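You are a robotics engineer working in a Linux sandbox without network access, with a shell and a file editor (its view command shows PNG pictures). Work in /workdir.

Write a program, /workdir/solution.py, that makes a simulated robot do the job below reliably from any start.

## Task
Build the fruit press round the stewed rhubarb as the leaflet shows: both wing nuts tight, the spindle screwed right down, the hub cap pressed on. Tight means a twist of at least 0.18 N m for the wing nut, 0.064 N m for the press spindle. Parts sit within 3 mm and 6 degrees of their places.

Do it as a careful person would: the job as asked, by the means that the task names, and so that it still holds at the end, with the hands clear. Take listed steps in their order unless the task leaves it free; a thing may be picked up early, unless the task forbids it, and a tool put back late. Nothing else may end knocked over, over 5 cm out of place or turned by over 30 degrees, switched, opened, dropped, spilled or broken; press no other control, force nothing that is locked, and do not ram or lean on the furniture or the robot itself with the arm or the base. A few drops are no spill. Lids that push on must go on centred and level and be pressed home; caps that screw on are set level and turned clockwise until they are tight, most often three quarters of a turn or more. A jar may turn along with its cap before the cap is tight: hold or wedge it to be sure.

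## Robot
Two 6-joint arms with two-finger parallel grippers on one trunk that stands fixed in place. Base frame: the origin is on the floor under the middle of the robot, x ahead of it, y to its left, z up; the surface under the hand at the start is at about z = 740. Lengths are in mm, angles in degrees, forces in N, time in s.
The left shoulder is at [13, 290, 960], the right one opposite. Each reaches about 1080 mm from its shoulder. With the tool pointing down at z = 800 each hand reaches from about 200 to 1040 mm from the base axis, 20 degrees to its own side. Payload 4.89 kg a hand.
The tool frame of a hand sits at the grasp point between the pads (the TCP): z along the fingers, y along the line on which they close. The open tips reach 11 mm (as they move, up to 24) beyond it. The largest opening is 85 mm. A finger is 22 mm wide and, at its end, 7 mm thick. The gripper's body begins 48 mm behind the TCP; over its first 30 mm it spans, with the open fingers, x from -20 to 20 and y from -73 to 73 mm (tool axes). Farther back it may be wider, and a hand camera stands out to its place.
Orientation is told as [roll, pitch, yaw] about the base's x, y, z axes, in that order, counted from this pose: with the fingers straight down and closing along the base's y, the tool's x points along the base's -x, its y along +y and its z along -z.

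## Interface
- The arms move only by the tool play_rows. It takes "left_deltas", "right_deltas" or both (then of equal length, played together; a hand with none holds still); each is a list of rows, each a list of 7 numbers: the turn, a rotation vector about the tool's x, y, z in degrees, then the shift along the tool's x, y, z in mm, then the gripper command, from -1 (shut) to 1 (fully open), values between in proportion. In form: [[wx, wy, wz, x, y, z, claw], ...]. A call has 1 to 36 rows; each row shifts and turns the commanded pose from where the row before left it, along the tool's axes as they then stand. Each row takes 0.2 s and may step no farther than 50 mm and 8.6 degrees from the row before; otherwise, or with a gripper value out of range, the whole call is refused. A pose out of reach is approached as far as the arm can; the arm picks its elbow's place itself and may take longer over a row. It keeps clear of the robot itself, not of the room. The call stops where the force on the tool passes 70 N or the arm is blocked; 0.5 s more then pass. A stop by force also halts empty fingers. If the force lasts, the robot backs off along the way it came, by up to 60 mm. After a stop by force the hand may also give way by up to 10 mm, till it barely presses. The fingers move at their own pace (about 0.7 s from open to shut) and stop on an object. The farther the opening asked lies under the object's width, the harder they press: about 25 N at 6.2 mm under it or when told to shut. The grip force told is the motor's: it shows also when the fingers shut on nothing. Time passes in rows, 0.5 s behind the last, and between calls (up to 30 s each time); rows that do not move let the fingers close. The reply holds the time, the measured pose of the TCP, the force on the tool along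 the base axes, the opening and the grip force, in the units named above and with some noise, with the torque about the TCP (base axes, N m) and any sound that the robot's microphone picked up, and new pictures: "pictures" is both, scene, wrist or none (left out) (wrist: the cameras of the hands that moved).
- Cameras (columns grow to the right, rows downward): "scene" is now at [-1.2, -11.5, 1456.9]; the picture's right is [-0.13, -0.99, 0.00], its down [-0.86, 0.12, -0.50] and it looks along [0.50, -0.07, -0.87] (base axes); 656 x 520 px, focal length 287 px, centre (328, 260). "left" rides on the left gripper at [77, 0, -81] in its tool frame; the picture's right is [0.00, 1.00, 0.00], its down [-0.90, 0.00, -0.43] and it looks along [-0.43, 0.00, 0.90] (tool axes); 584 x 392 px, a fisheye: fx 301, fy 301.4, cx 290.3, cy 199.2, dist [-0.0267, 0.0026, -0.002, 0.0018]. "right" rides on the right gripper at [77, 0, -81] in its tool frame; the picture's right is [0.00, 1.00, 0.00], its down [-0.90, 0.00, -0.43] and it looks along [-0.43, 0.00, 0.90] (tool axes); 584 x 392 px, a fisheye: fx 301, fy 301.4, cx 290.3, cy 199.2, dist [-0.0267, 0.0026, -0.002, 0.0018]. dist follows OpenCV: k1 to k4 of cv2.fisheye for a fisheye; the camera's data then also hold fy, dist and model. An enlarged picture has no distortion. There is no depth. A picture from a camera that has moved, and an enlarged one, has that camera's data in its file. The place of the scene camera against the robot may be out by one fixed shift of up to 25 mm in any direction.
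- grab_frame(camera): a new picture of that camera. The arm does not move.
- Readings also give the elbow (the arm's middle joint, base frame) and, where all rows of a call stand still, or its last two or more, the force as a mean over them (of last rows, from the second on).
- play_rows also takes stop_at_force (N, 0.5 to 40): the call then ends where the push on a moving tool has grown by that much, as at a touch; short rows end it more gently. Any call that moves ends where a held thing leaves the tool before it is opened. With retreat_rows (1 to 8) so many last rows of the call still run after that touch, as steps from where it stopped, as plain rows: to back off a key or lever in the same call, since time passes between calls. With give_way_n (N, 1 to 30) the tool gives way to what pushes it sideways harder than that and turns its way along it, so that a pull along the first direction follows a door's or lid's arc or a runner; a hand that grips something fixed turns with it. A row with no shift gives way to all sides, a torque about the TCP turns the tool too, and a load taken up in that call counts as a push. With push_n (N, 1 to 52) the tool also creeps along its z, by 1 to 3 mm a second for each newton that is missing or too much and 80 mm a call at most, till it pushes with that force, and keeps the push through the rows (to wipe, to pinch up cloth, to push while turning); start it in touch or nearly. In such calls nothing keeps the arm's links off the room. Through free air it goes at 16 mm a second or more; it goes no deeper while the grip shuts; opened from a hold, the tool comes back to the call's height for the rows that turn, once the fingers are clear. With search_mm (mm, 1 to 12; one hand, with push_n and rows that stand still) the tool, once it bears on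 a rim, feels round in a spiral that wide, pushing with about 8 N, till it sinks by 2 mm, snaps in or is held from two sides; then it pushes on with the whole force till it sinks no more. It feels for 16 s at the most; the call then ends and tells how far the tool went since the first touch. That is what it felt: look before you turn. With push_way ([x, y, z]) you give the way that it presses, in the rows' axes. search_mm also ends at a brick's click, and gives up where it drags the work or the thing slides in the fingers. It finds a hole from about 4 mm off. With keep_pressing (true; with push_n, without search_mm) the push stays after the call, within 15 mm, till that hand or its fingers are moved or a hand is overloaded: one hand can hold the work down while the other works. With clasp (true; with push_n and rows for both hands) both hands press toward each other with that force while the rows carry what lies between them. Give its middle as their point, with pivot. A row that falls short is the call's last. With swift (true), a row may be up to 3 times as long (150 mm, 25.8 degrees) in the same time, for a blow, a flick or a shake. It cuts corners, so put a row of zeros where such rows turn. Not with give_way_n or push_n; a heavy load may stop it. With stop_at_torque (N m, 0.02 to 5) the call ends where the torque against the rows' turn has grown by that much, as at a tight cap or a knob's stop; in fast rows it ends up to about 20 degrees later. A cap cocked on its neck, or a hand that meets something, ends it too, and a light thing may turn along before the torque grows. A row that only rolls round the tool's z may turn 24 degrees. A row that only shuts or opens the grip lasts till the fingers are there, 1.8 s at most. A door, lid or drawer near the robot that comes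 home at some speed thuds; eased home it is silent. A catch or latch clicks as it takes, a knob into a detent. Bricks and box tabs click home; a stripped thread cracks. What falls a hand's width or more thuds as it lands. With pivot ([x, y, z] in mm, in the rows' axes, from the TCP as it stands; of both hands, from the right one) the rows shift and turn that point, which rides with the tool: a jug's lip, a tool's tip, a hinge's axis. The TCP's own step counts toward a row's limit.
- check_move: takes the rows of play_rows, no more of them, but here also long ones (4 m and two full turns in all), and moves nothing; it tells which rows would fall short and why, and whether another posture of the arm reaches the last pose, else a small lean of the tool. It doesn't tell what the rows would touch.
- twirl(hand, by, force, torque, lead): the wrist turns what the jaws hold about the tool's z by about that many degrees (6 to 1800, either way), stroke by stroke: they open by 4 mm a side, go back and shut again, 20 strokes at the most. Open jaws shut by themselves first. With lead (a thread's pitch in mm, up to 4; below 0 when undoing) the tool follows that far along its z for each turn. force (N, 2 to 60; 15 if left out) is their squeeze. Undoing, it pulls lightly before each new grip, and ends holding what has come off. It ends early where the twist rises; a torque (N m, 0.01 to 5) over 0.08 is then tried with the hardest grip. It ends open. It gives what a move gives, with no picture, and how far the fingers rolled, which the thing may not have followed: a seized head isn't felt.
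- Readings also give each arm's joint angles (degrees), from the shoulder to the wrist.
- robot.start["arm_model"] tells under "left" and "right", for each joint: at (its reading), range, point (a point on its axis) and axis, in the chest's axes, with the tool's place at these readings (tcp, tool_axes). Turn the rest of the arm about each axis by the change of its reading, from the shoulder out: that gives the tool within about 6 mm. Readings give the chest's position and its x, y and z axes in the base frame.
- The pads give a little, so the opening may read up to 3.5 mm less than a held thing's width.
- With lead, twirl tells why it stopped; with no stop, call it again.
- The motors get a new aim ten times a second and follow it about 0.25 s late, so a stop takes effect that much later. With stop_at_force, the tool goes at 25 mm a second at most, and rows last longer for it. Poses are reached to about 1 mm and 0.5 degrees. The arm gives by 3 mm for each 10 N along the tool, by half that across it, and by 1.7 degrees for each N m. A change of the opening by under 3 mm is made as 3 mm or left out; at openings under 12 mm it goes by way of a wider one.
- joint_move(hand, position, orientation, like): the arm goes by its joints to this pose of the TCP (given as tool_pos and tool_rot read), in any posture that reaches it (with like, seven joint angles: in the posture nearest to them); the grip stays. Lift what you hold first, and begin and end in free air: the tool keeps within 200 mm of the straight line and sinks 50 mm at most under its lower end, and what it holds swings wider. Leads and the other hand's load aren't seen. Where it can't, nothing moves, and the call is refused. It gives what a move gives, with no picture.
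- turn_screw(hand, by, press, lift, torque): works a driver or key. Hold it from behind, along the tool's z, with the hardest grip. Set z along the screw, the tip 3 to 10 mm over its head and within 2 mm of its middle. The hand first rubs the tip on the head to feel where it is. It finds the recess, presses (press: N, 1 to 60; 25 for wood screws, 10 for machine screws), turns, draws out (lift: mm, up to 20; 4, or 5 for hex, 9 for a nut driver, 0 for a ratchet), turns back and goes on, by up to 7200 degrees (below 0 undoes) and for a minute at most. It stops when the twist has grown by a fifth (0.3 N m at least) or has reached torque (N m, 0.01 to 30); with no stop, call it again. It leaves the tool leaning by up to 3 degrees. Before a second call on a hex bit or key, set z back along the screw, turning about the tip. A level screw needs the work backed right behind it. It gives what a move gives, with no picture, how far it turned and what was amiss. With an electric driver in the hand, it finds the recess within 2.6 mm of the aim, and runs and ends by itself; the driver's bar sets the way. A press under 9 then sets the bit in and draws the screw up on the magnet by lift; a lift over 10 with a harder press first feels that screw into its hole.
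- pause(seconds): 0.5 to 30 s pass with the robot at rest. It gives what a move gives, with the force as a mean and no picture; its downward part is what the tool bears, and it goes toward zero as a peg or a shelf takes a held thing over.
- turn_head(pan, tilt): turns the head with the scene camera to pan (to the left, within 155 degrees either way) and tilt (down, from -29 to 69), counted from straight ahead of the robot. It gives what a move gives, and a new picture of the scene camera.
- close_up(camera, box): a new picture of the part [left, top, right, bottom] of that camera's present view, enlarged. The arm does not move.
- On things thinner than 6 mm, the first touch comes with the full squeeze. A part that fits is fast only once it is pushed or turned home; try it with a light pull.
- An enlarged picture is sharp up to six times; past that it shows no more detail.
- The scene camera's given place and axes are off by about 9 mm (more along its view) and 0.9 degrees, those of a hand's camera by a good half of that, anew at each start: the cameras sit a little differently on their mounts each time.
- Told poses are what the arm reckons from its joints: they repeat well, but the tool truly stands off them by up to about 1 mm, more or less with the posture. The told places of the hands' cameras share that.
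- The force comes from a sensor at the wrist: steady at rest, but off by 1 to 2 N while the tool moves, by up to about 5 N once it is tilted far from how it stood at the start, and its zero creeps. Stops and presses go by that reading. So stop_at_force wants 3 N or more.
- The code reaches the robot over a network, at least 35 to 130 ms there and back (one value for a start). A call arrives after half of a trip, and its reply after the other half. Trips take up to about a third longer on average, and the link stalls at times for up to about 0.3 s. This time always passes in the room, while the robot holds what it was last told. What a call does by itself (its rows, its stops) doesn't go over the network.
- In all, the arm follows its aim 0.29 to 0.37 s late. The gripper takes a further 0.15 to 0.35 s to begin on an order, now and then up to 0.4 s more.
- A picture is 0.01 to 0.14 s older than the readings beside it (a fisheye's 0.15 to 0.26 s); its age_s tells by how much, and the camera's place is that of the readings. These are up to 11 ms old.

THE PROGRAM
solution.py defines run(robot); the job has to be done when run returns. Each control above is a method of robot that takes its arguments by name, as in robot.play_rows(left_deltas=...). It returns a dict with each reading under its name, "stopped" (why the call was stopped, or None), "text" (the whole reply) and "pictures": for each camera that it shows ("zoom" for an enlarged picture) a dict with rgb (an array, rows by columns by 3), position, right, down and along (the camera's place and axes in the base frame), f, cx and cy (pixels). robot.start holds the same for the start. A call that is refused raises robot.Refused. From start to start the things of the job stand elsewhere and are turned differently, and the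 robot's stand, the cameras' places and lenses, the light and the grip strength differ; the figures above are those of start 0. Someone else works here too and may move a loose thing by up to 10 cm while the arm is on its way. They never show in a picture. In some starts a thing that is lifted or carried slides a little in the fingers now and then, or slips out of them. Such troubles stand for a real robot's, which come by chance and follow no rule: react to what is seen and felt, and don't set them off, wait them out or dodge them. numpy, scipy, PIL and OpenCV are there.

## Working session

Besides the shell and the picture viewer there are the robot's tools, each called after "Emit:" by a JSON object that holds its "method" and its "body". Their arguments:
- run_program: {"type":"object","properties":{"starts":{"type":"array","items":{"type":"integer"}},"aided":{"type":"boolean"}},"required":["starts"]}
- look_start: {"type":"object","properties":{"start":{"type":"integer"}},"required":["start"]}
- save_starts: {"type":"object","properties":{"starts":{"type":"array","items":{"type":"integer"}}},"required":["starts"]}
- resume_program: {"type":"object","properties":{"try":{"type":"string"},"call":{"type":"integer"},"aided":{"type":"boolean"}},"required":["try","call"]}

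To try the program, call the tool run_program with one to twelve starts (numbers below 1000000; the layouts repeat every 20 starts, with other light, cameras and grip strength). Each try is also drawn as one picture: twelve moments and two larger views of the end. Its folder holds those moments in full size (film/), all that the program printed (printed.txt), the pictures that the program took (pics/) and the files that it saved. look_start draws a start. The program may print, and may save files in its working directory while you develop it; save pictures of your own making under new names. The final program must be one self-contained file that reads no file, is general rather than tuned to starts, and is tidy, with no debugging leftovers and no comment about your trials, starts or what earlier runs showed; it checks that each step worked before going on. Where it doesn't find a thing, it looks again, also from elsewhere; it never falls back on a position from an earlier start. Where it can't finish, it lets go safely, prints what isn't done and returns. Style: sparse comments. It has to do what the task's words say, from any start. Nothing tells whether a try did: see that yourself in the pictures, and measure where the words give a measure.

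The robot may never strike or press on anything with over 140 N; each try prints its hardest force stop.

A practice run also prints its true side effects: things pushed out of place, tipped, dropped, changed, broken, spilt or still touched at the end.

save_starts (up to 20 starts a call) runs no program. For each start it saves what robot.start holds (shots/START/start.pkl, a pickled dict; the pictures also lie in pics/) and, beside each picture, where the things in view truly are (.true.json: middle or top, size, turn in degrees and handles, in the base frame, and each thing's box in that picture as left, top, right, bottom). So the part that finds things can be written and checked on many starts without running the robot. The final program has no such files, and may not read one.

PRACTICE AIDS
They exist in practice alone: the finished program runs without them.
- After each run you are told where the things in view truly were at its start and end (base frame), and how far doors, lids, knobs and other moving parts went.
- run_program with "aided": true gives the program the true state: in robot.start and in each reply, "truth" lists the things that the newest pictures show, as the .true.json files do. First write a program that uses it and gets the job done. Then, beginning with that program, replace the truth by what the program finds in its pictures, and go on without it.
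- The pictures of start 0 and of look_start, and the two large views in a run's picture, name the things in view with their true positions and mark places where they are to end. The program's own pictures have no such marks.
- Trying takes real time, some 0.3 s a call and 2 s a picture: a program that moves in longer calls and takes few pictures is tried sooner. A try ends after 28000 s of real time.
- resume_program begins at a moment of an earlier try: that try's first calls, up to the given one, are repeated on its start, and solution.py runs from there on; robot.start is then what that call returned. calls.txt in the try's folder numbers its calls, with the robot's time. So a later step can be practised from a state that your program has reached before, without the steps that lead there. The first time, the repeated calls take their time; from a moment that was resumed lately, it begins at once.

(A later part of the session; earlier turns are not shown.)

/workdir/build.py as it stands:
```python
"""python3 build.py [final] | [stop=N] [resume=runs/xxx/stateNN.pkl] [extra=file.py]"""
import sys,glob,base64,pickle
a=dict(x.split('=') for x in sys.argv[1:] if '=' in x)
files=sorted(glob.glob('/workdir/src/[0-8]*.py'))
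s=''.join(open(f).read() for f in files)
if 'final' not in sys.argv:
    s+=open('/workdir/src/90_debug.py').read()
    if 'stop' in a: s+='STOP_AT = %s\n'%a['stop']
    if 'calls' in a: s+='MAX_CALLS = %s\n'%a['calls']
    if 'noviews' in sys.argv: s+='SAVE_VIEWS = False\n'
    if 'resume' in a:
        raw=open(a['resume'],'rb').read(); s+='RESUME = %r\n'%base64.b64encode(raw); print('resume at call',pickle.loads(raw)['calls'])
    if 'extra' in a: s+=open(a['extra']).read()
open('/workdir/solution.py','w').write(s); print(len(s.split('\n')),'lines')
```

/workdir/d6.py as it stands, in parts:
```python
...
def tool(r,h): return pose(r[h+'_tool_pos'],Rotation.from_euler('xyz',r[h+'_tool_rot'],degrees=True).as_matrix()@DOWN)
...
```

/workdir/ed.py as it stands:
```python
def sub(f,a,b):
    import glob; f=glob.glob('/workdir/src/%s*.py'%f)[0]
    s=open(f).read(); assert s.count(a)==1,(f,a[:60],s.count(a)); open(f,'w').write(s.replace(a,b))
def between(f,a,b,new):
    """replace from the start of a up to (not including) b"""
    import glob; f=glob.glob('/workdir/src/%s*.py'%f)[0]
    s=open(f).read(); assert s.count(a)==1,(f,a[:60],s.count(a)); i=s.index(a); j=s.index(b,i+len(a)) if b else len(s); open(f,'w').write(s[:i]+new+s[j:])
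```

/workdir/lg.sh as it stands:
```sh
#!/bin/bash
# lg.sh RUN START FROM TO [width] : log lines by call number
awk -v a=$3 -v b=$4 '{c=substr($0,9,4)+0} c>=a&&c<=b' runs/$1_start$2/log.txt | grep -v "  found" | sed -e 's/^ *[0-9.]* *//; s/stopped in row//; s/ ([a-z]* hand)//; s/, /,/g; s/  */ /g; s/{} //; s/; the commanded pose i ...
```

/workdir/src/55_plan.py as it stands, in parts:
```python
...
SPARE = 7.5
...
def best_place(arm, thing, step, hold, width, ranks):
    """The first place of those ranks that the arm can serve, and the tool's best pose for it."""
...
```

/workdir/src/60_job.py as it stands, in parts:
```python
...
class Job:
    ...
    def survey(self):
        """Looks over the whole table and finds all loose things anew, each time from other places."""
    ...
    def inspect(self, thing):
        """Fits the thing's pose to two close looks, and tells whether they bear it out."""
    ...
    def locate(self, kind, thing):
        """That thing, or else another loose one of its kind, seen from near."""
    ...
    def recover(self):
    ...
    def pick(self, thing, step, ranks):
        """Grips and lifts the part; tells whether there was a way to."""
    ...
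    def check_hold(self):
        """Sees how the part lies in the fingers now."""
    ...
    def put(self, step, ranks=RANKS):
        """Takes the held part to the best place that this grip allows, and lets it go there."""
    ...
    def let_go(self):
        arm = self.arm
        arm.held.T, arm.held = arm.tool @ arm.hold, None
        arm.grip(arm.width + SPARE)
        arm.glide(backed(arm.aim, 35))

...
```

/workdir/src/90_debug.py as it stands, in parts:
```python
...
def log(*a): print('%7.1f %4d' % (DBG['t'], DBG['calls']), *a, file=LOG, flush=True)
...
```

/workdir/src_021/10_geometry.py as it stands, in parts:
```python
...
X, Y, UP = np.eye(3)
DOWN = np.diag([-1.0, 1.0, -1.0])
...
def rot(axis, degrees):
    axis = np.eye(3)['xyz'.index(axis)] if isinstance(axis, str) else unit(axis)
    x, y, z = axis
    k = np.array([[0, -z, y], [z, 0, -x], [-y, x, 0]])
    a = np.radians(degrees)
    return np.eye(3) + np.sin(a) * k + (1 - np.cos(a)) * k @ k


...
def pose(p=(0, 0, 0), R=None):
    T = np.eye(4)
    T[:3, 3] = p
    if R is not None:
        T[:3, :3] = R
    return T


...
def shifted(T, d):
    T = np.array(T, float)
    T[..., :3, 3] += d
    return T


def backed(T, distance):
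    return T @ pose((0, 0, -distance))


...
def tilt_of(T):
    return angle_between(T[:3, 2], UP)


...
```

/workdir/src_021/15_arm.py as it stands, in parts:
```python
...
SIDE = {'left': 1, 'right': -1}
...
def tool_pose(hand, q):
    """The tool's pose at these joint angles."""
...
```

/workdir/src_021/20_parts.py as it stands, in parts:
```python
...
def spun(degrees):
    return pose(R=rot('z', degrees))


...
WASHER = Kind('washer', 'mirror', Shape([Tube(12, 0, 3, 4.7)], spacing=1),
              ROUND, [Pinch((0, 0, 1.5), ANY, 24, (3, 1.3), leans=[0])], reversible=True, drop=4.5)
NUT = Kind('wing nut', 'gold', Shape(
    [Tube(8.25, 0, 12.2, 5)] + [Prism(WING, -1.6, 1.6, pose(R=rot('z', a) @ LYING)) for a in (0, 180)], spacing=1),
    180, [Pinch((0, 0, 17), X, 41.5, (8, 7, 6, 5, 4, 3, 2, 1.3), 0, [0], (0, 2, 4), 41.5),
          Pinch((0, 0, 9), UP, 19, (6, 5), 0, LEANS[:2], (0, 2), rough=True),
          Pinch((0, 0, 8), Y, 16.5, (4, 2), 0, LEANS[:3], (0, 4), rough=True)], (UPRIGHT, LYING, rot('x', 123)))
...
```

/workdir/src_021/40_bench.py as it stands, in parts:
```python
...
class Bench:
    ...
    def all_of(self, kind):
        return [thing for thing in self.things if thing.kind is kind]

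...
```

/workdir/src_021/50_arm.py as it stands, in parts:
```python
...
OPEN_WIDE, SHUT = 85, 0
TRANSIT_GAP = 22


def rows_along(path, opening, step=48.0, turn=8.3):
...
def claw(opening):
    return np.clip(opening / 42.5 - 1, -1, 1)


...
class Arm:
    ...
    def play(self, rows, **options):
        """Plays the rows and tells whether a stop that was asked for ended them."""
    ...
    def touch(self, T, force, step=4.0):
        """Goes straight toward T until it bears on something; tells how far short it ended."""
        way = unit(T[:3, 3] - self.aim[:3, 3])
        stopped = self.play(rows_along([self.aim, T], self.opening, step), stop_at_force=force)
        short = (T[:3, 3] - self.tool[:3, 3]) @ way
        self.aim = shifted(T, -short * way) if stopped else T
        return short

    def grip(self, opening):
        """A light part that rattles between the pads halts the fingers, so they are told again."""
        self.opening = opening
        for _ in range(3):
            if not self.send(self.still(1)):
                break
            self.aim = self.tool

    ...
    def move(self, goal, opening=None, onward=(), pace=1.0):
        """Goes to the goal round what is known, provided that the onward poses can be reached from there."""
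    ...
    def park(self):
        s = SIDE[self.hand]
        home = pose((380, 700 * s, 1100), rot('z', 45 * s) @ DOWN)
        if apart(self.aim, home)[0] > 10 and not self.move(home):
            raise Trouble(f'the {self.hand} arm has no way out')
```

View /workdir/pics/m.png

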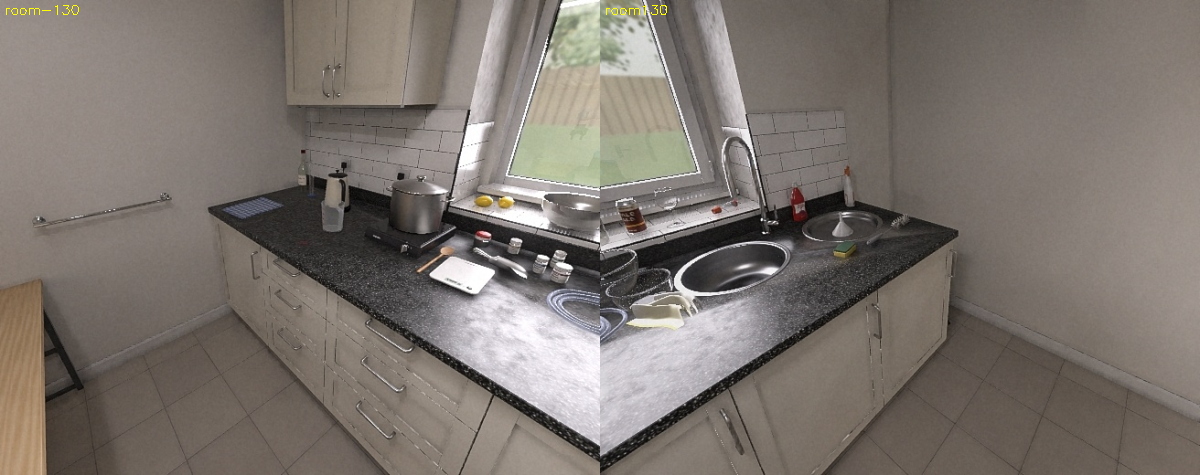

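```bash
cd /workdir && cat > e.py <<'EOF'
from ed import *
sub('50',"""        s = SIDE[self.hand]
        home = pose((380, 700 * s, 1100), rot('z', 45 * s) @ DOWN)
""","""        home = tool_pose(self.hand, RAISED)
""")
sub('50',"TRANSIT_GAP = 22\n","TRANSIT_GAP = 22\nRAISED = (20, -26, 62, 36, 90, 0)\n")
EOF
python3 e.py && python3 build.py calls=420 stop=6 resume=runs/021_start140/state04.pkl; cat mockall.sh; ./lg.sh 021 154 470 620 170 | grep -v "^[0-9]* \. [lr] [0-9]* \[" | head -70
```

```text
resume at call 179
2223 lines
#!/bin/bash
export OMP_NUM_THREADS=1; mkdir -p /tmp/mk; for s in "$@"; do echo $s; done | xargs -P2 -I{} sh -c 'timeout 250 python3 mock.py {} > /tmp/mk/{}.txt 2>&1'
for s in "$@"; do tr -d '\n' < /tmp/mk/$s.txt | sed -e 's/ \[[a-z]*->own tilt [0-9]*\]//g; s/\( TROUBLE[^;]*;\)\1*/\1/g; s/  */ /g; s/\.0//g; s/\. /,/g; s/\.\]/]/g; s/ a0//g' | awk '{ if (length($0)>520) print substr($0,1,400) " ... " substr($0,length($0)-110); else print }'; done
473 TROUBLE in pick : the fingers missed the washer
473 - recover right
479 inspect washer 0.90 [ 562.4 -491.4 748.7] tilt 1.5 yaw -0.0 moved 8.9 1.5 miss 329.1 -171.0 1.5 roll -1
479 - pick right
479 plan right pinch [0. 0. 1.5] facing 0 lean 0 depth 1.3 aside 0 washer [ 562.5 -491.3 774. ] tilt 180.0 yaw 90.0
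483 last look 0.95 [ 562.6 -490.8 749.7] tilt 0.0 yaw 0.0 moved 0.6 0.0
485 . r 6 {force: 3.5} [562.2,-490.7,772.6] [-0.3,0.0,-90.3] F [0.0,0.6,0.5] T [-0.11,-0.04,0.0] gap 31.3 0.1 STOP 6: the force on the tool changed by as much as was aske
490 TROUBLE in pick : the fingers missed the washer
490 - recover right
496 inspect washer 0.91 [ 573.2 -491.1 748.9] tilt 1.3 yaw 0.0 moved 10.7 1.3 miss 334.6 -170.9 1.3 roll -0
496 - nudge right
500 . r 7 {force: 3.5} [568.9,-517.2,776.5] [0.1,0.0,-99.9] F [-0.8,0.6,0.3] T [-0.09,-0.11,0.0] gap 11.9 0.1 
501 . r 10 {force: 8} [575.5,-479.9,776.7] [0.1,0.0,-99.8] F [-0.1,0.0,0.3] T [0.0,-0.04,0.0] gap 11.9 0.0 
515 inspect washer 0.95 [ 573.4 -491.4 748.8] tilt 1.5 yaw 0.0 moved 30.7 1.5 miss 334.9 -171.0 1.5 roll 0
515 - pick right
515 plan right pinch [0. 0. 1.5] facing 0 lean 0 depth 1.3 aside 0 washer [ 573.4 -491.3 774. ] tilt 180.0 yaw 90.0
519 last look 0.93 [ 573.4 -490.9 749.7] tilt 0.0 yaw 0.0 moved 0.4 0.0
521 . r 6 {force: 3.5} [574.2,-490.8,772.5] [-0.1,0.1,-89.8] F [0.3,0.5,0.7] T [-0.1,0.03,-0.01] gap 31.7 0.0 STOP 6: the force on the tool changed by as much as was aske
525 hold 0.97 shift [-0.1 -0.1 -0.1] turn [-0. 0.1 0. ] gap 22.7
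525 - put right
529 hold 0.96 shift [ 0.1 -0.1 0.2] turn [-0. -0.5 -0. ] gap 22.7
529 - lower right
532 . r 6 {force: 12.0} [391.2,-210.6,943.6] [0.2,0.2,-59.8] F [-0.1,0.5,1.4] T [-0.07,-0.03,-0.01] gap 22.7 32.2 STOP 6: the force on the tool changed by as much as was 
540 inspect washer 1.00 [ 391.3 -210.7 918.9] tilt 0.9 yaw 30.0 moved 0.8 0.7 miss 0.6 -0.8 0.9 roll 0
540 === STEP 12 wing nut wall 1291 cpu 137
546 inspect wing nut 0.97 [ 432.7 -409.6 757.2] tilt 89.9 yaw 58.4 moved 0.6 1.8 miss 407.8 -183.9 89.9 roll 17
546 - pick right
546 plan right pinch [ 0. 0. 17.] facing 1 lean 0 depth 1.3 aside 0 wing nut [ 447.2 -418.5 773. ] tilt 180.0 yaw -31.6
550 last look 0.98 [ 433.2 -409.3 757.9] tilt 89.8 yaw 58.4 moved 0.6 0.0
552 . r 7 {force: 3.5} [447.3,-417.9,770.3] [-0.2,-0.1,148.6] F [0.1,0.6,1.1] T [-0.1,-0.01,0.0] gap 49.3 0.1 STOP 7: the force on the tool changed by as much as was aske
558 hold 0.95 shift [-0. -0.5 0. ] turn [0.5 0.1 0.4] gap 41.0
558 - put right
562 hold 0.99 shift [-0. 0.4 -0. ] turn [-0.1 0.2 -0.2] gap 41.0
562 - lower right
564 . r 4 {force: 4} [477.8,-462.5,776.2] [1.4,63.6,-75.7] F [1.4,-0.5,0.1] T [-0.01,0.07,0.1] gap 41.0 31.8 
572 inspect wing nut 0.89 [ 475.7 -455.3 749.3] tilt 0.8 yaw 29.8 moved 5.8 179.8 miss 452.8 -180.9 0.8 roll 1
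572 - pick right
572 plan right pinch [ 0. 0. 17.] facing 0 lean 0 depth 8 aside 0 wing nut [ 475.6 -455.4 781.1] tilt 180.0 yaw 119.8
576 last look 0.96 [ 475.7 -455.2 749.7] tilt 0.0 yaw 29.9 moved 0.3 0.1
578 . r 5 {force: 3.5} [475.7,-455.2,781.7] [0.2,0.1,-59.9] F [-0.2,1.1,0.2] T [-0.18,-0.04,0.0] gap 49.3 0.0 
583 hold 0.95 shift [-0.1 -0.3 -0.2] turn [-0.1 -0.2 0.1] gap 42.1
583 - put right
588 hold 0.95 shift [-0. 0.3 -0.1] turn [-0. 1.2 -0.2] gap 42.1
588 - lower right
591 . r 4 {force: 6} [391.6,-10.3,962.3] [0.4,-0.9,169.7] F [-1.0,0.8,1.5] T [-0.12,-0.11,0.01] gap 42.1 31.7 STOP 4: the force on the tool changed by as much as was aske
591 - start_thread right
592 . r 36 {push_n: 5,torque: 0.15} [391.1,-9.8,961.0] [0.2,-0.6,-125.1] F [-0.9,4.0,5.0] T [-0.18,-0.03,0.03] gap 42.1 31.7 
602 inspect wing nut 0.95 [390.8 -10.1 929.2] tilt 1.2 yaw -35.9 moved 0.3 1.4 miss 0.5 -1.0 1.2 roll 0
602 - screw_down right
602 - take_for_turning right
608 . r 7 {force: 4} [391.6,-10.4,956.8] [0.0,0.1,144.1] F [0.1,0.6,0.5] T [-0.1,-0.01,0.0] gap 52.6 0.0 
609 . r 0 {seconds: 0.5} [391.5,-10.5,957.0] [0.0,0.1,144.1] F [0.2,0.4,0.5] T [-0.08,0.02,0.01] gap 52.6 0.1 
610 . r 0 {seconds: 0.5} [391.5,-10.5,956.9] [0.0,0.1,144.1] F [0.1,0.5,0.4] T [-0.09,0.0,0.01] gap 52.6 0.0 
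612 . r 8 {push_n: 2,torque: 0.13} [390.3,-9.8,956.4] [0.0,0.1,-36.1] F [-6.1,1.4,3.5] T [-0.1,0.13,0.03] gap 16.9 32.9 
613 - take_for_turning right
616 . r 0 {seconds: 0.5} [390.6,-10.5,957.1] [0.2,0.1,143.7] F [-0.2,1.0,0.3] T [-0.15,-0.02,0.0] gap 51.8 0.0 
617 . r 0 {seconds: 0.5} [390.6,-10.5,957.1] [0.2,0.1,143.7] F [-0.1,1.2,0.1] T [-0.19,-0.01,-0.01] gap 51.8 0.0 
619 . r 8 {push_n: 2,torque: 0.13} [390.8,-10.5,956.1] [-0.1,-0.1,-36.2] F [0.2,0.7,0.6] T [-0.11,-0.03,0.03] gap 16.9 32.6 
620 - take_for_turning right
```

Emit:
{"method": "resume_program", "body": {"try": "021_start140", "call": 179}}

```text
start 140: the program ran to its end; ended at 450 s after 75 calls; force stops 0; side effects: none; picture: runs/024_start140/film.png
truly, at the start (base frame, mm): juice pan middle [315.0, 165.0, 761.0], turned -90.0 degrees; press basket middle [491.0, 153.0, 786.0], turned -136.0 degrees; half-round board middle [305.0, 299.0, 764.0], turned 0.0 degrees; pressing block middle [375.0, -501.0, 755.0], turned -51.0 degrees; spacer collar middle [242.0, -468.0, 761.0], turned -32.0 degrees; thick washer middle [395.0, -230.0, 758.0], turned -90.0 degrees; half-round board middle [503.0, 315.0, 764.0], turned -82.0 degrees; pressing block middle [226.0, -369.0, 759.0], turned 177.0 degrees; spacer collar middle [295.0, -430.0, 761.0], turned 123.0 degrees; thick washer middle [395.0, -290.0, 758.0], turned -90.0 degrees; pressure pad middle [254.0, -248.0, 756.0], turned 121.0 degrees; cross beam middle [500.0, -60.0, 759.0], turned -90.0 degrees; hand wheel middle [485.0, -340.0, 759.0], turned -90.0 degrees; wing nut middle [361.0, -373.0, 757.0], turned -136.0 degrees; wing nut middle [400.0, -425.0, 760.0], turned -90.0 degrees; press spindle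 middle [452.0, -212.0, 763.0], turned 49.0 degrees
truly, at the end (base frame, mm): juice pan middle [341.0, -60.0, 785.0], turned -150.0 degrees; press basket middle [341.0, -60.0, 814.0], turned -70.0 degrees; half-round board middle [364.0, -61.0, 837.0], turned -91.0 degrees; pressing block middle [339.0, -80.0, 863.0], turned 90.0 degrees; spacer collar middle [242.0, -468.0, 761.0], turned -32.0 degrees; thick washer middle [395.0, -230.0, 758.0], turned -90.0 degrees; half-round board middle [316.0, -61.0, 837.0], turned 90.0 degrees; pressing block middle [340.0, -40.0, 863.0], turned -91.0 degrees; spacer collar middle [295.0, -430.0, 761.0], turned 123.0 degrees; thick washer middle [395.0, -290.0, 758.0], turned -90.0 degrees; pressure pad middle [254.0, -248.0, 756.0], turned 121.0 degrees; cross beam middle [500.0, -60.0, 759.0], turned -90.0 degrees; hand wheel middle [485.0, -340.0, 759.0], turned -90.0 degrees; wing nut middle [361.0, -373.0, 757.0], turned -136.0 degrees; wing nut middle [400.0, -425.0, 760.0], turned -90.0 degrees; press spindle middle [452.0, -212.0, 763.0], turned 49.0 degrees
```

```bash
cd /workdir && grep -c "check:" runs/024_start140/log.txt; ./lg.sh 021 154 466 473 150;  ./lg.sh 021 154 483 491 150; ./lg.sh 021 154 519 525 150; grep -n "" runs/021_start154/calls.txt | sed -n '478,481p' | cut -c1-150
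```

```text
0
466 . r 5 [553.5,-492.3,794.2] [-0.1,-0.2,-90.1] F [0.1,0.6,0.6] T [-0.1,-0.02,-0.01] gap 31.7 0.1 
467 last look 0.94 [ 553.6 -491.3 749.7] tilt 0.0 yaw -0.0 moved 0.7 0.0
468 . r 3 [553.6,-491.6,791.1] [0.1,0.3,-90.1] F [-0.1,0.7,0.5] T [-0.14,-0.05,0.01] gap 31.7 0.1 
469 . r 6 {force: 3.5} [553.8,-491.6,772.7] [0.0,-0.2,-89.6] F [-0.3,0.9,0.6] T [-0.11,-0.06,0.01] gap 31.7 0.1 STOP 6: the force on the tool changed 
470 . r 3 [554.0,-491.5,773.6] [-0.1,-0.2,-89.6] F [-0.5,0.5,0.6] T [-0.09,-0.09,0.0] gap 31.7 0.0 
471 . r 1 [553.2,-491.1,775.9] [-0.1,-0.1,-89.6] F [-2.6,2.1,6.3] T [-0.09,0.0,0.02] gap 0.0 23.5 
472 . r 1 [553.1,-491.1,776.0] [-0.1,-0.1,-89.6] F [0.2,1.4,0.6] T [-0.22,0.03,0.0] gap 32.0 0.0 
473 . r 4 [553.2,-491.2,798.5] [-0.1,-0.1,-89.6] F [-0.1,0.3,0.0] T [-0.06,-0.03,-0.03] gap 32.0 0.1 
473 TROUBLE in pick : the fingers missed the washer
473 - recover right
483 last look 0.95 [ 562.6 -490.8 749.7] tilt 0.0 yaw 0.0 moved 0.6 0.0
484 . r 3 [562.1,-490.8,790.9] [0.1,-0.1,-89.8] F [-0.1,0.3,0.5] T [-0.06,-0.03,-0.02] gap 31.3 0.1 
485 . r 6 {force: 3.5} [562.2,-490.7,772.6] [-0.3,0.0,-90.3] F [0.0,0.6,0.5] T [-0.11,-0.04,0.0] gap 31.3 0.1 STOP 6: the force on the tool changed by
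486 . r 3 [562.4,-490.9,773.6] [-0.3,0.0,-90.3] F [0.2,0.7,0.6] T [-0.12,0.01,0.0] gap 31.3 0.1 
487 . r 1 [561.9,-490.5,775.9] [-0.4,0.0,-90.3] F [-0.4,0.4,0.2] T [-0.09,-0.05,0.01] gap 0.0 23.6 STOP 1: the held thing left the tool
488 . r 1 [561.9,-490.5,775.9] [-0.3,0.0,-90.3] F [-0.7,0.4,0.1] T [-0.08,-0.11,0.0] gap 0.0 24.5 
489 . r 1 [561.9,-490.5,775.9] [-0.3,0.0,-90.3] F [-0.1,0.7,-0.3] T [-0.12,-0.03,0.01] gap 32.0 0.0 
490 . r 4 [562.5,-490.4,800.7] [-0.3,0.0,-90.3] F [-0.1,1.0,0.2] T [-0.17,-0.04,-0.02] gap 32.0 0.2 
490 TROUBLE in pick : the fingers missed the washer
490 - recover right
519 last look 0.93 [ 573.4 -490.9 749.7] tilt 0.0 yaw 0.0 moved 0.4 0.0
520 . r 3 [572.7,-490.8,791.4] [-0.1,0.1,-89.8] F [-0.1,0.3,0.7] T [-0.06,-0.03,0.01] gap 31.7 0.0 
521 . r 6 {force: 3.5} [574.2,-490.8,772.5] [-0.1,0.1,-89.8] F [0.3,0.5,0.7] T [-0.1,0.03,-0.01] gap 31.7 0.0 STOP 6: the force on the tool changed by
522 . r 3 [574.2,-491.1,773.6] [-0.1,0.1,-89.8] F [0.0,0.2,0.0] T [-0.05,-0.02,0.0] gap 31.7 0.0 
523 . r 1 [574.2,-491.1,773.6] [0.4,0.0,-89.8] F [-0.1,0.6,0.7] T [-0.11,-0.01,-0.02] gap 22.7 32.5 
524 . r 5 [573.7,-490.7,798.7] [0.4,0.0,-89.8] F [-0.8,0.6,0.1] T [-0.11,-0.13,-0.02] gap 22.7 33.4 
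525 hold 0.97 shift [-0.1 -0.1 -0.1] turn [-0. 0.1 0. ] gap 22.7
525 - put right
478:478 794.1 s play_rows
479:479 794.2 s close_up
480:480 795.4 s check_move
481:481 797.5 s play_rows
```

```bash
cd /workdir && cat t_pop.py | head -40; python3 t_pop.py 020 021 | cut -c1-200 | tail -70
```

```text
import re,glob,sys
rows=[]
for d in sorted(sum([glob.glob('runs/%s_start*/log.txt'%r) for r in sys.argv[1:]],[])):
    L=open(d).read().split('\n')
    for i,l in enumerate(L):
        if 'last look' in l and ' tilt ' in l and 'wing nut' in ''.join([x for x in L[max(0,i-8):i] if 'plan' in x]) and 80<float(re.search(r'tilt ([\d.]+)',l)[1])<100:
            seq=L[i+1:i+22]; z=lambda x: float(re.search(r'\} \[[^,]*,[^,]*, ([\d.]+)\]',x)[1]); g=lambda x: re.search(r'gap ([\d.]+) ([\d.]+)',x).groups()
            if 'STOP' not in seq[1]: continue
            k=[j for j in range(3,9) if ' r 1 {}' in seq[j]][-1]
            if not 39<float(g(seq[k])[0])<43: continue
            end=[x for x in seq[k:] if 'TROUBLE' in x or "'stop_at_force': 4}" in x]
            Fz=float(re.search(r'F \[[^,]*,[^,]*, (-?[\d.]+)',seq[k])[1])-float(re.search(r'F \[[^,]*,[^,]*, (-?[\d.]+)',seq[0])[1])
            rows.append((z(seq[k])-z(seq[1]),d[-11:-8],z(seq[k]),g(seq[k]),Fz,'POP' if 'TROUBLE' in end[0] else 'g'+g(end[0])[0] if '020' not in d else ''))
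print(' | '.join('%.1f %s %.1f %s/%s F%.0f %s'%(r[0],r[1],r[2],r[3][0],r[3][1][:2],r[4],r[5]) for r in sorted(rows)))
1.3 145 771.6 41.1/28 F-1 POP | 1.3 158 771.1 41.2/39 F0 g41.2 | 1.4 123 771.8 41.2/35 F0  | 1.5 150 762.6 41.2/34 F-0 g40.9 | 1.6 120 771.8 41.2/29 F-0  | 1.6 134 771.8 40.9/30 F0  | 1.6 154 771.8 41
```

```bash
cd /workdir && python3 t_pop.py 020 021; for s in 141 143 145 146 147 149 150 154 155 157 158; do grep -B4 "TROUBLE" runs/021_start$s/log.txt | grep -A1 -B2 "left the tool" | head -4 | cut -c1-190 | sed "s/^/$s/"; done | head -40; grep -h "found wing nut" runs/021_start1*/log.txt | head -0; for s in runs/02[01]_start*; do echo -n "${s##*start}: "; grep -m2 "found wing nut" $s/log.txt | sed -e 's/.*found wing nut//' | tr '\n' ' '; echo; done
```

```text
1.3 145 771.6 41.1/28 F-1 POP | 1.3 158 771.1 41.2/39 F0 g41.2 | 1.4 123 771.8 41.2/35 F0  | 1.5 150 762.6 41.2/34 F-0 g40.9 | 1.6 120 771.8 41.2/29 F-0  | 1.6 134 771.8 40.9/30 F0  | 1.6 154 771.8 41.0/32 F-1 g41.0 | 1.6 123 772.1 41.2/35 F-0  | 1.6 127 771.9 41.2/36 F-0  | 1.6 146 772.0 41.2/27 F0 g41.2 | 1.7 145 771.9 41.1/28 F0 g41.1 | 1.7 145 771.9 41.1/28 F-0 g41.1 | 1.7 157 771.9 41.2/37 F0 g41.2 | 1.7 147 772.0 41.1/30 F-1 POP | 1.8 143 771.5 41.3/32 F0 g41.3 | 1.8 143 771.7 40.8/31 F0 g40.3 | 1.8 147 772.1 41.1/30 F0 g41.1 | 1.9 133 771.9 41.2/27 F-0  | 1.9 134 772.4 41.2/29 F2  | 1.9 137 772.3 41.2/38 F0  | 1.9 137 772.4 41.2/39 F0  | 1.9 141 772.0 41.2/37 F-0 g41.2 | 1.9 158 771.4 41.2/41 F-1 g41.2 | 2.0 138 772.2 40.7/38 F0  | 2.0 150 772.0 41.2/34 F-1 g41.2 | 2.1 137 772.6 41.2/38 F1 POP | 2.1 137 773.0 40.8/38 F1 POP | 2.1 146 772.1 40.8/27 F1 g40.8 | 2.1 147 772.1 41.1/31 F0 g41.1 | 2.1 154 772.4 41.0/31 F3 g41.0 | 2.2 141 772.4 41.2/37 F2 g41.2 | 2.2 157 772.3 40.8/37 F3 POP | 2.2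 126 772.2 41.2/37 F0  | 2.2 138 772.5 41.0/36 F0  | 2.3 138 772.4 41.0/37 F3  | 2.4 126 772.4 41.2/38 F0  | 2.5 137 773.0 41.2/38 F0  | 2.5 157 772.6 41.2/36 F2 g40.8 | 2.6 126 772.6 41.2/38 F3 
143  288.6  162      . l 6 {'stop_at_force': 3.5} [707.8, 317.0, 788.6] [-0.2, -0.1, 71.5] F [0.0, -0.1, 0.1] T [0.02, -0.01, 0.02] gap 21.1 0.0  
143  290.1  163      . l 1 {} [708.0, 317.0, 788.7] [0.2, -0.1, 71.5] F [0.0, 0.5, 0.4] T [-0.03, -0.07, 0.03] gap 14.1 32.6  
143  291.5  164      . l 5 {} [707.3, 317.0, 812.8] [0.3, 0.0, 71.5] F [0.3, 0.1, -0.3] T [0.0, 0.05, -0.01] gap 0.0 23.5 STOP stopped in row 5 (left hand): the held thing left the tool; the co
143  292.5  165      . l 1 {} [707.5, 317.0, 812.8] [0.3, 0.0, 71.5] F [0.3, -0.2, -0.5] T [0.03, 0.05, -0.01] gap 0.0 23.7  
145  134.1   72 hold 0.68 shift [ 0.4 -0.1  2.3] turn [-0.1 -0.   0.7] gap 3.5
145  134.1   72 - put left
145  136.5   74      . l 18 {} [449.9, 229.2, 972.7] [-0.2, -0.3, -19.8] F [-0.5, 1.2, 0.0] T [-0.19, -0.07, 0.0] gap 0.0 22.5 STOP stopped in row 4 (left hand): the held thing left the tool; t
145  137.4   75      . l 1 {} [449.9, 229.1, 972.8] [-0.2, -0.2, -19.8] F [-0.2, 1.0, 0.3] T [-0.17, -0.03, 0.01] gap 0.0 22.9  
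147 1085.7  656 hold 0.93 shift [-0.1 -0.2 -0.4] turn [ 0.3 -0.  -0.3] gap 41.1
147 1085.7  656 - put right
147 1090.5  658      . r 20 {} [419.1, -373.2, 823.8] [12.9, 57.2, -53.1] F [0.6, 1.1, 1.4] T [-0.26, -0.14, 0.17] gap 7.7 1.9 STOP stopped in row 17 (right hand): the held thing left the tool;
147 1091.4  659      . r 1 {} [419.1, -373.3, 823.9] [13.0, 57.2, -53.0] F [0.0, 1.1, 1.1] T [-0.22, -0.17, 0.08] gap 0.0 25.4  
154  753.7  446 hold 0.94 shift [-0.1  0.1 -0.1] turn [ 0.1  0.1 -0. ] gap 23.0
154  753.7  446 - put right
154  755.4  448      . r 14 {} [555.6, -490.6, 820.1] [-0.3, 0.1, -90.1] F [-0.4, 1.0, -0.2] T [-0.16, -0.08, 0.01] gap 0.0 26.5 STOP stopped in row 1 (right hand): the held thing left the tool
154  756.3  449      . r 1 {} [555.6, -490.7, 820.3] [-0.3, 0.1, -90.1] F [-0.2, 0.8, 0.1] T [-0.13, -0.06, -0.01] gap 0.0 26.5  
155 1850.1 1118      . r 11 {'stop_at_force': 3.5} [538.9, -189.0, 823.5] [0.0, 0.0, -105.1] F [-0.4, 0.0, 1.6] T [-0.01, -0.05, 0.0] gap 37.9 0.0  
155 1851.5 1119      . r 1 {} [538.9, -189.0, 823.6] [0.0, 0.0, -105.1] F [-0.1, 0.5, 1.7] T [-0.06, -0.06, -0.01] gap 29.5 21.7  
155 1853.4 1120      . r 7 {} [538.3, -189.3, 868.6] [0.0, 0.0, -105.1] F [-0.3, -0.3, 1.2] T [0.03, -0.02, -0.02] gap 0.0 17.5 STOP stopped in row 7 (right hand): the held thing left the tool;
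155 1854.3 1121      . r 1 {} [538.3, -189.2, 868.5] [0.0, 0.0, -105.1] F [-0.2, -0.1, 2.3] T [0.0, -0.01, -0.02] gap 0.0 17.7  
157 1059.1  659 hold 0.97 shift [ 0.1 -0.1  0.3] turn [0.4 0.2 0.2] gap 40.8
157 1059.1  659 - put right
157 1063.2  661      . r 23 {} [514.5, -370.3, 811.0] [23.9, 36.3, -50.8] F [-2.1, -1.5, -1.7] T [0.29, -0.2, -0.23] gap 24.4 1.2 STOP stopped in row 15 (right hand): the held thing left the to
157 1064.0  662      . r 1 {} [514.4, -370.0, 811.1] [23.9, 36.3, -50.7] F [-2.2, -1.4, -1.9] T [0.3, -0.2, -0.22] gap 0.0 30.8  
158  335.2  199 hold 0.82 shift [0.  0.1 0.5] turn [ 0.1  0.7 -0.2] gap 19.9
158  335.2  199 - put right
158  337.6  201      . r 12 {} [414.2, -180.0, 963.3] [-0.4, 0.0, 7.7] F [0.4, 0.0, 0.0] T [0.02, 0.02, -0.02] gap 0.0 33.6 STOP stopped in row 6 (right hand): the held thing left the tool; the
158  338.5  202      . r 1 {} [414.3, -179.9, 963.4] [-0.3, 0.1, 7.7] F [0.4, 0.2, 0.0] T [-0.01, 0.05, -0.02] gap 0.0 33.1  
120:  [ 361.6 -373.6  757.3] tilt 91 yaw -136  [ 400.9 -425.1  760.9] tilt 2 yaw 90 
123:  [ 620.8 -433.2  757.4] tilt 88 yaw -81  [ 624.8 -283.4  757.8] tilt 90 yaw -127 
125:  [ 479.2 -443.5  758.3] tilt 90 yaw -155  [ 457.1 -346.1  758.3] tilt 91 yaw 147 
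126:  [ 533.9 -396.9  748.3] tilt 90 yaw -114  [ 543.6 -276.   757.1] tilt 90 yaw 1 
127:  [ 342.7 -444.3  749. ] tilt 89 yaw -90  [ 410.2 -323.1  756.9] tilt 92 yaw -42 
128:  [ 550.  -443.5  748.2] tilt 91 yaw -108  [ 485.6 -289.9  757.8] tilt 90 yaw 8 
129:  [ 460.  -546.6  748.8] tilt 90 yaw 85  [ 369.6 -404.5  759.5] tilt 2 yaw 90 
133:  [ 492.3 -365.5  758.9] tilt 91 yaw -107  [ 386.7 -326.8  758.9] tilt 94 yaw 125 
134:  [ 442.2 -414.6  757.3] tilt 89 yaw 59  [ 381.  -532.4  749. ] tilt 128 yaw 17 
135:  [ 412.3 -260.6  757.9] tilt 90 yaw -91  [ 462.7 -362.3  757.6] tilt 91 yaw -121 
137:  [ 507.5 -339.   760.2] tilt 91 yaw -76  [ 590.3 -316.3  759.8] tilt 91 yaw 88 
138:  [ 526.1 -402.5  757.7] tilt 88 yaw -31  [ 454.7 -284.4  758.3] tilt 90 yaw 42 
140:  [ 400.4 -425.4  760.2] tilt 1 yaw -90  [ 361.  -373.8  756.6] tilt 90 yaw -135 
141:  [ 507.6 -364.5  756.6] tilt 90 yaw -44  [ 453.  -482.8  747.2] tilt 123 yaw 20 
143:  [ 624.  -284.6  756.5] tilt 91 yaw -127  [ 619.9 -433.8  755.6] tilt 88 yaw -81 
145:  [ 478.3 -443.   757. ] tilt 89 yaw -155  [ 456.1 -345.6  757.2] tilt 93 yaw 146 
146:  [ 543.7 -276.6  757.4] tilt 93 yaw 1  [ 533.8 -397.2  749.5] tilt 89 yaw -115 
147:  [ 340.9 -444.1  748.8] tilt 89 yaw -90  [ 408.6 -323.5  757.6] tilt 90 yaw -42 
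149:  [ 369.7 -404.6  759.8] tilt 0 yaw -89  [ 460.  -546.3  748.8] tilt 89 yaw 85 
150:  [ 444.9 -296.9  758.6] tilt 87 yaw -157  [ 417.1 -423.7  752. ] tilt 89 yaw 157 
154:  [ 442.4 -415.   757.3] tilt 89 yaw 59  [ 381.2 -532.9  749.3] tilt 128 yaw 17 
155:  [ 411.  -260.5  757.5] tilt 89 yaw -91  [ 461.8 -362.1  756.5] tilt 92 yaw -120 
157:  [ 507.6 -338.4  757.1] tilt 90 yaw -76  [ 590.8 -315.4  757.3] tilt 89 yaw 87 
158:  [ 526.3 -402.   758.1] tilt 88 yaw -31  [ 454.7 -284.1  758.5] tilt 89 yaw 42 
```

```bash
cd /workdir && cat > x_grip.py <<'EOF'
VAR = [0]; INFO = {}
def close_on(self, pinch):
    arm, width, v = self.arm, pinch.width, VAR[0]
    arm.width = width
    if v or pinch.span:
        arm.grip(width + 3)
        if v >= 2:
            arm.aim = arm.tool
            arm.touch(backed(arm.aim, -4), 3.5)
            if v == 3: arm.aim = backed(arm.aim, -1); arm.play([[0, 0, 0, 0, 0, 1, claw(arm.opening)]])
        arm.grip(width - 2.5)
    arm.grip(SHUT)
    INFO.update(z=arm.tool[2, 3], gap=arm.gap, F=arm.force[2], sq=arm.squeeze)
    if max(width - 4.5, 2) < arm.gap < width + 3.5: return True
    arm.grip(min(OPEN_WIDE, max(arm.gap, width) + SPARE))
    return False
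Job.close_on = close_on
def assemble(self):
    b = self.bench
    def trial(thing, v):
        VAR[0] = v; INFO.clear(); res = 'ok'
        try:
            if not self.inspect(thing): self.survey(); return
            if thing.kind is NUT and not 80 < tilt_of(thing.T) < 100: thing.fitted = False; thing.skip = 1; return
            roll = np.degrees(np.arcsin(thing.T[2, 0]))
            b.misgrips.clear()
            if not self.pick(thing, None, [upright_places] if thing.kind is NUT else [plain_places]): thing.skip = 1; return
            arm = self.arm; up = arm.aim; down = shifted(up, (INFO['z'] + 0.7 - up[2, 3]) * UP)
            if thing.kind is NUT:
                place, T = best_place(arm, thing, None, arm.hold, arm.width, [upright_places])
                arm.move(shifted(T, (place.entry + 16) * UP))
            else:
                arm.move(shifted(up @ spun(40), 30 * UP))
            arm.move(up); self.check_hold(); res = 'ok%.1f' % arm.gap
            arm.touch(down, 4); arm.grip(arm.width + 3); self.let_go()
        except Trouble as e:
            res = 'MISS' if 'missed' in str(e) else 'DROP' if 'left the' in str(e) or 'slipped' in str(e) else str(e)[:30]
            self.recover()
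        if INFO: log('RESULT', thing.kind.name[-3:], v, res, 'roll %.0f z %.1f gap %.1f F %.0f sq %.0f' % (roll, INFO['z'], INFO['gap'], INFO['F'], INFO['sq']))
    try:
        w = self.locate(WASHER, None); self.pick(w, None, [plain_places]); self.put(None, [plain_places])
    except Trouble: self.recover()
    for k in range(12):
        ws = [w for w in b.all_of(WASHER) if w.bottom < b.level + 3 and not hasattr(w, 'skip')]
        if ws: trial(ws[0], k % 4)
    for k in range(15):
        ns = [n for n in b.all_of(NUT) if 80 < tilt_of(n.T) < 100 and not hasattr(n, 'skip')]
        if ns: trial(ns[k // 3 % len(ns)], (0, 2, 3)[k % 3])
    raise SystemExit
Job.assemble = assemble
EOF
python3 build.py calls=1100 noviews extra=x_grip.py
```

```text
2272 lines
```

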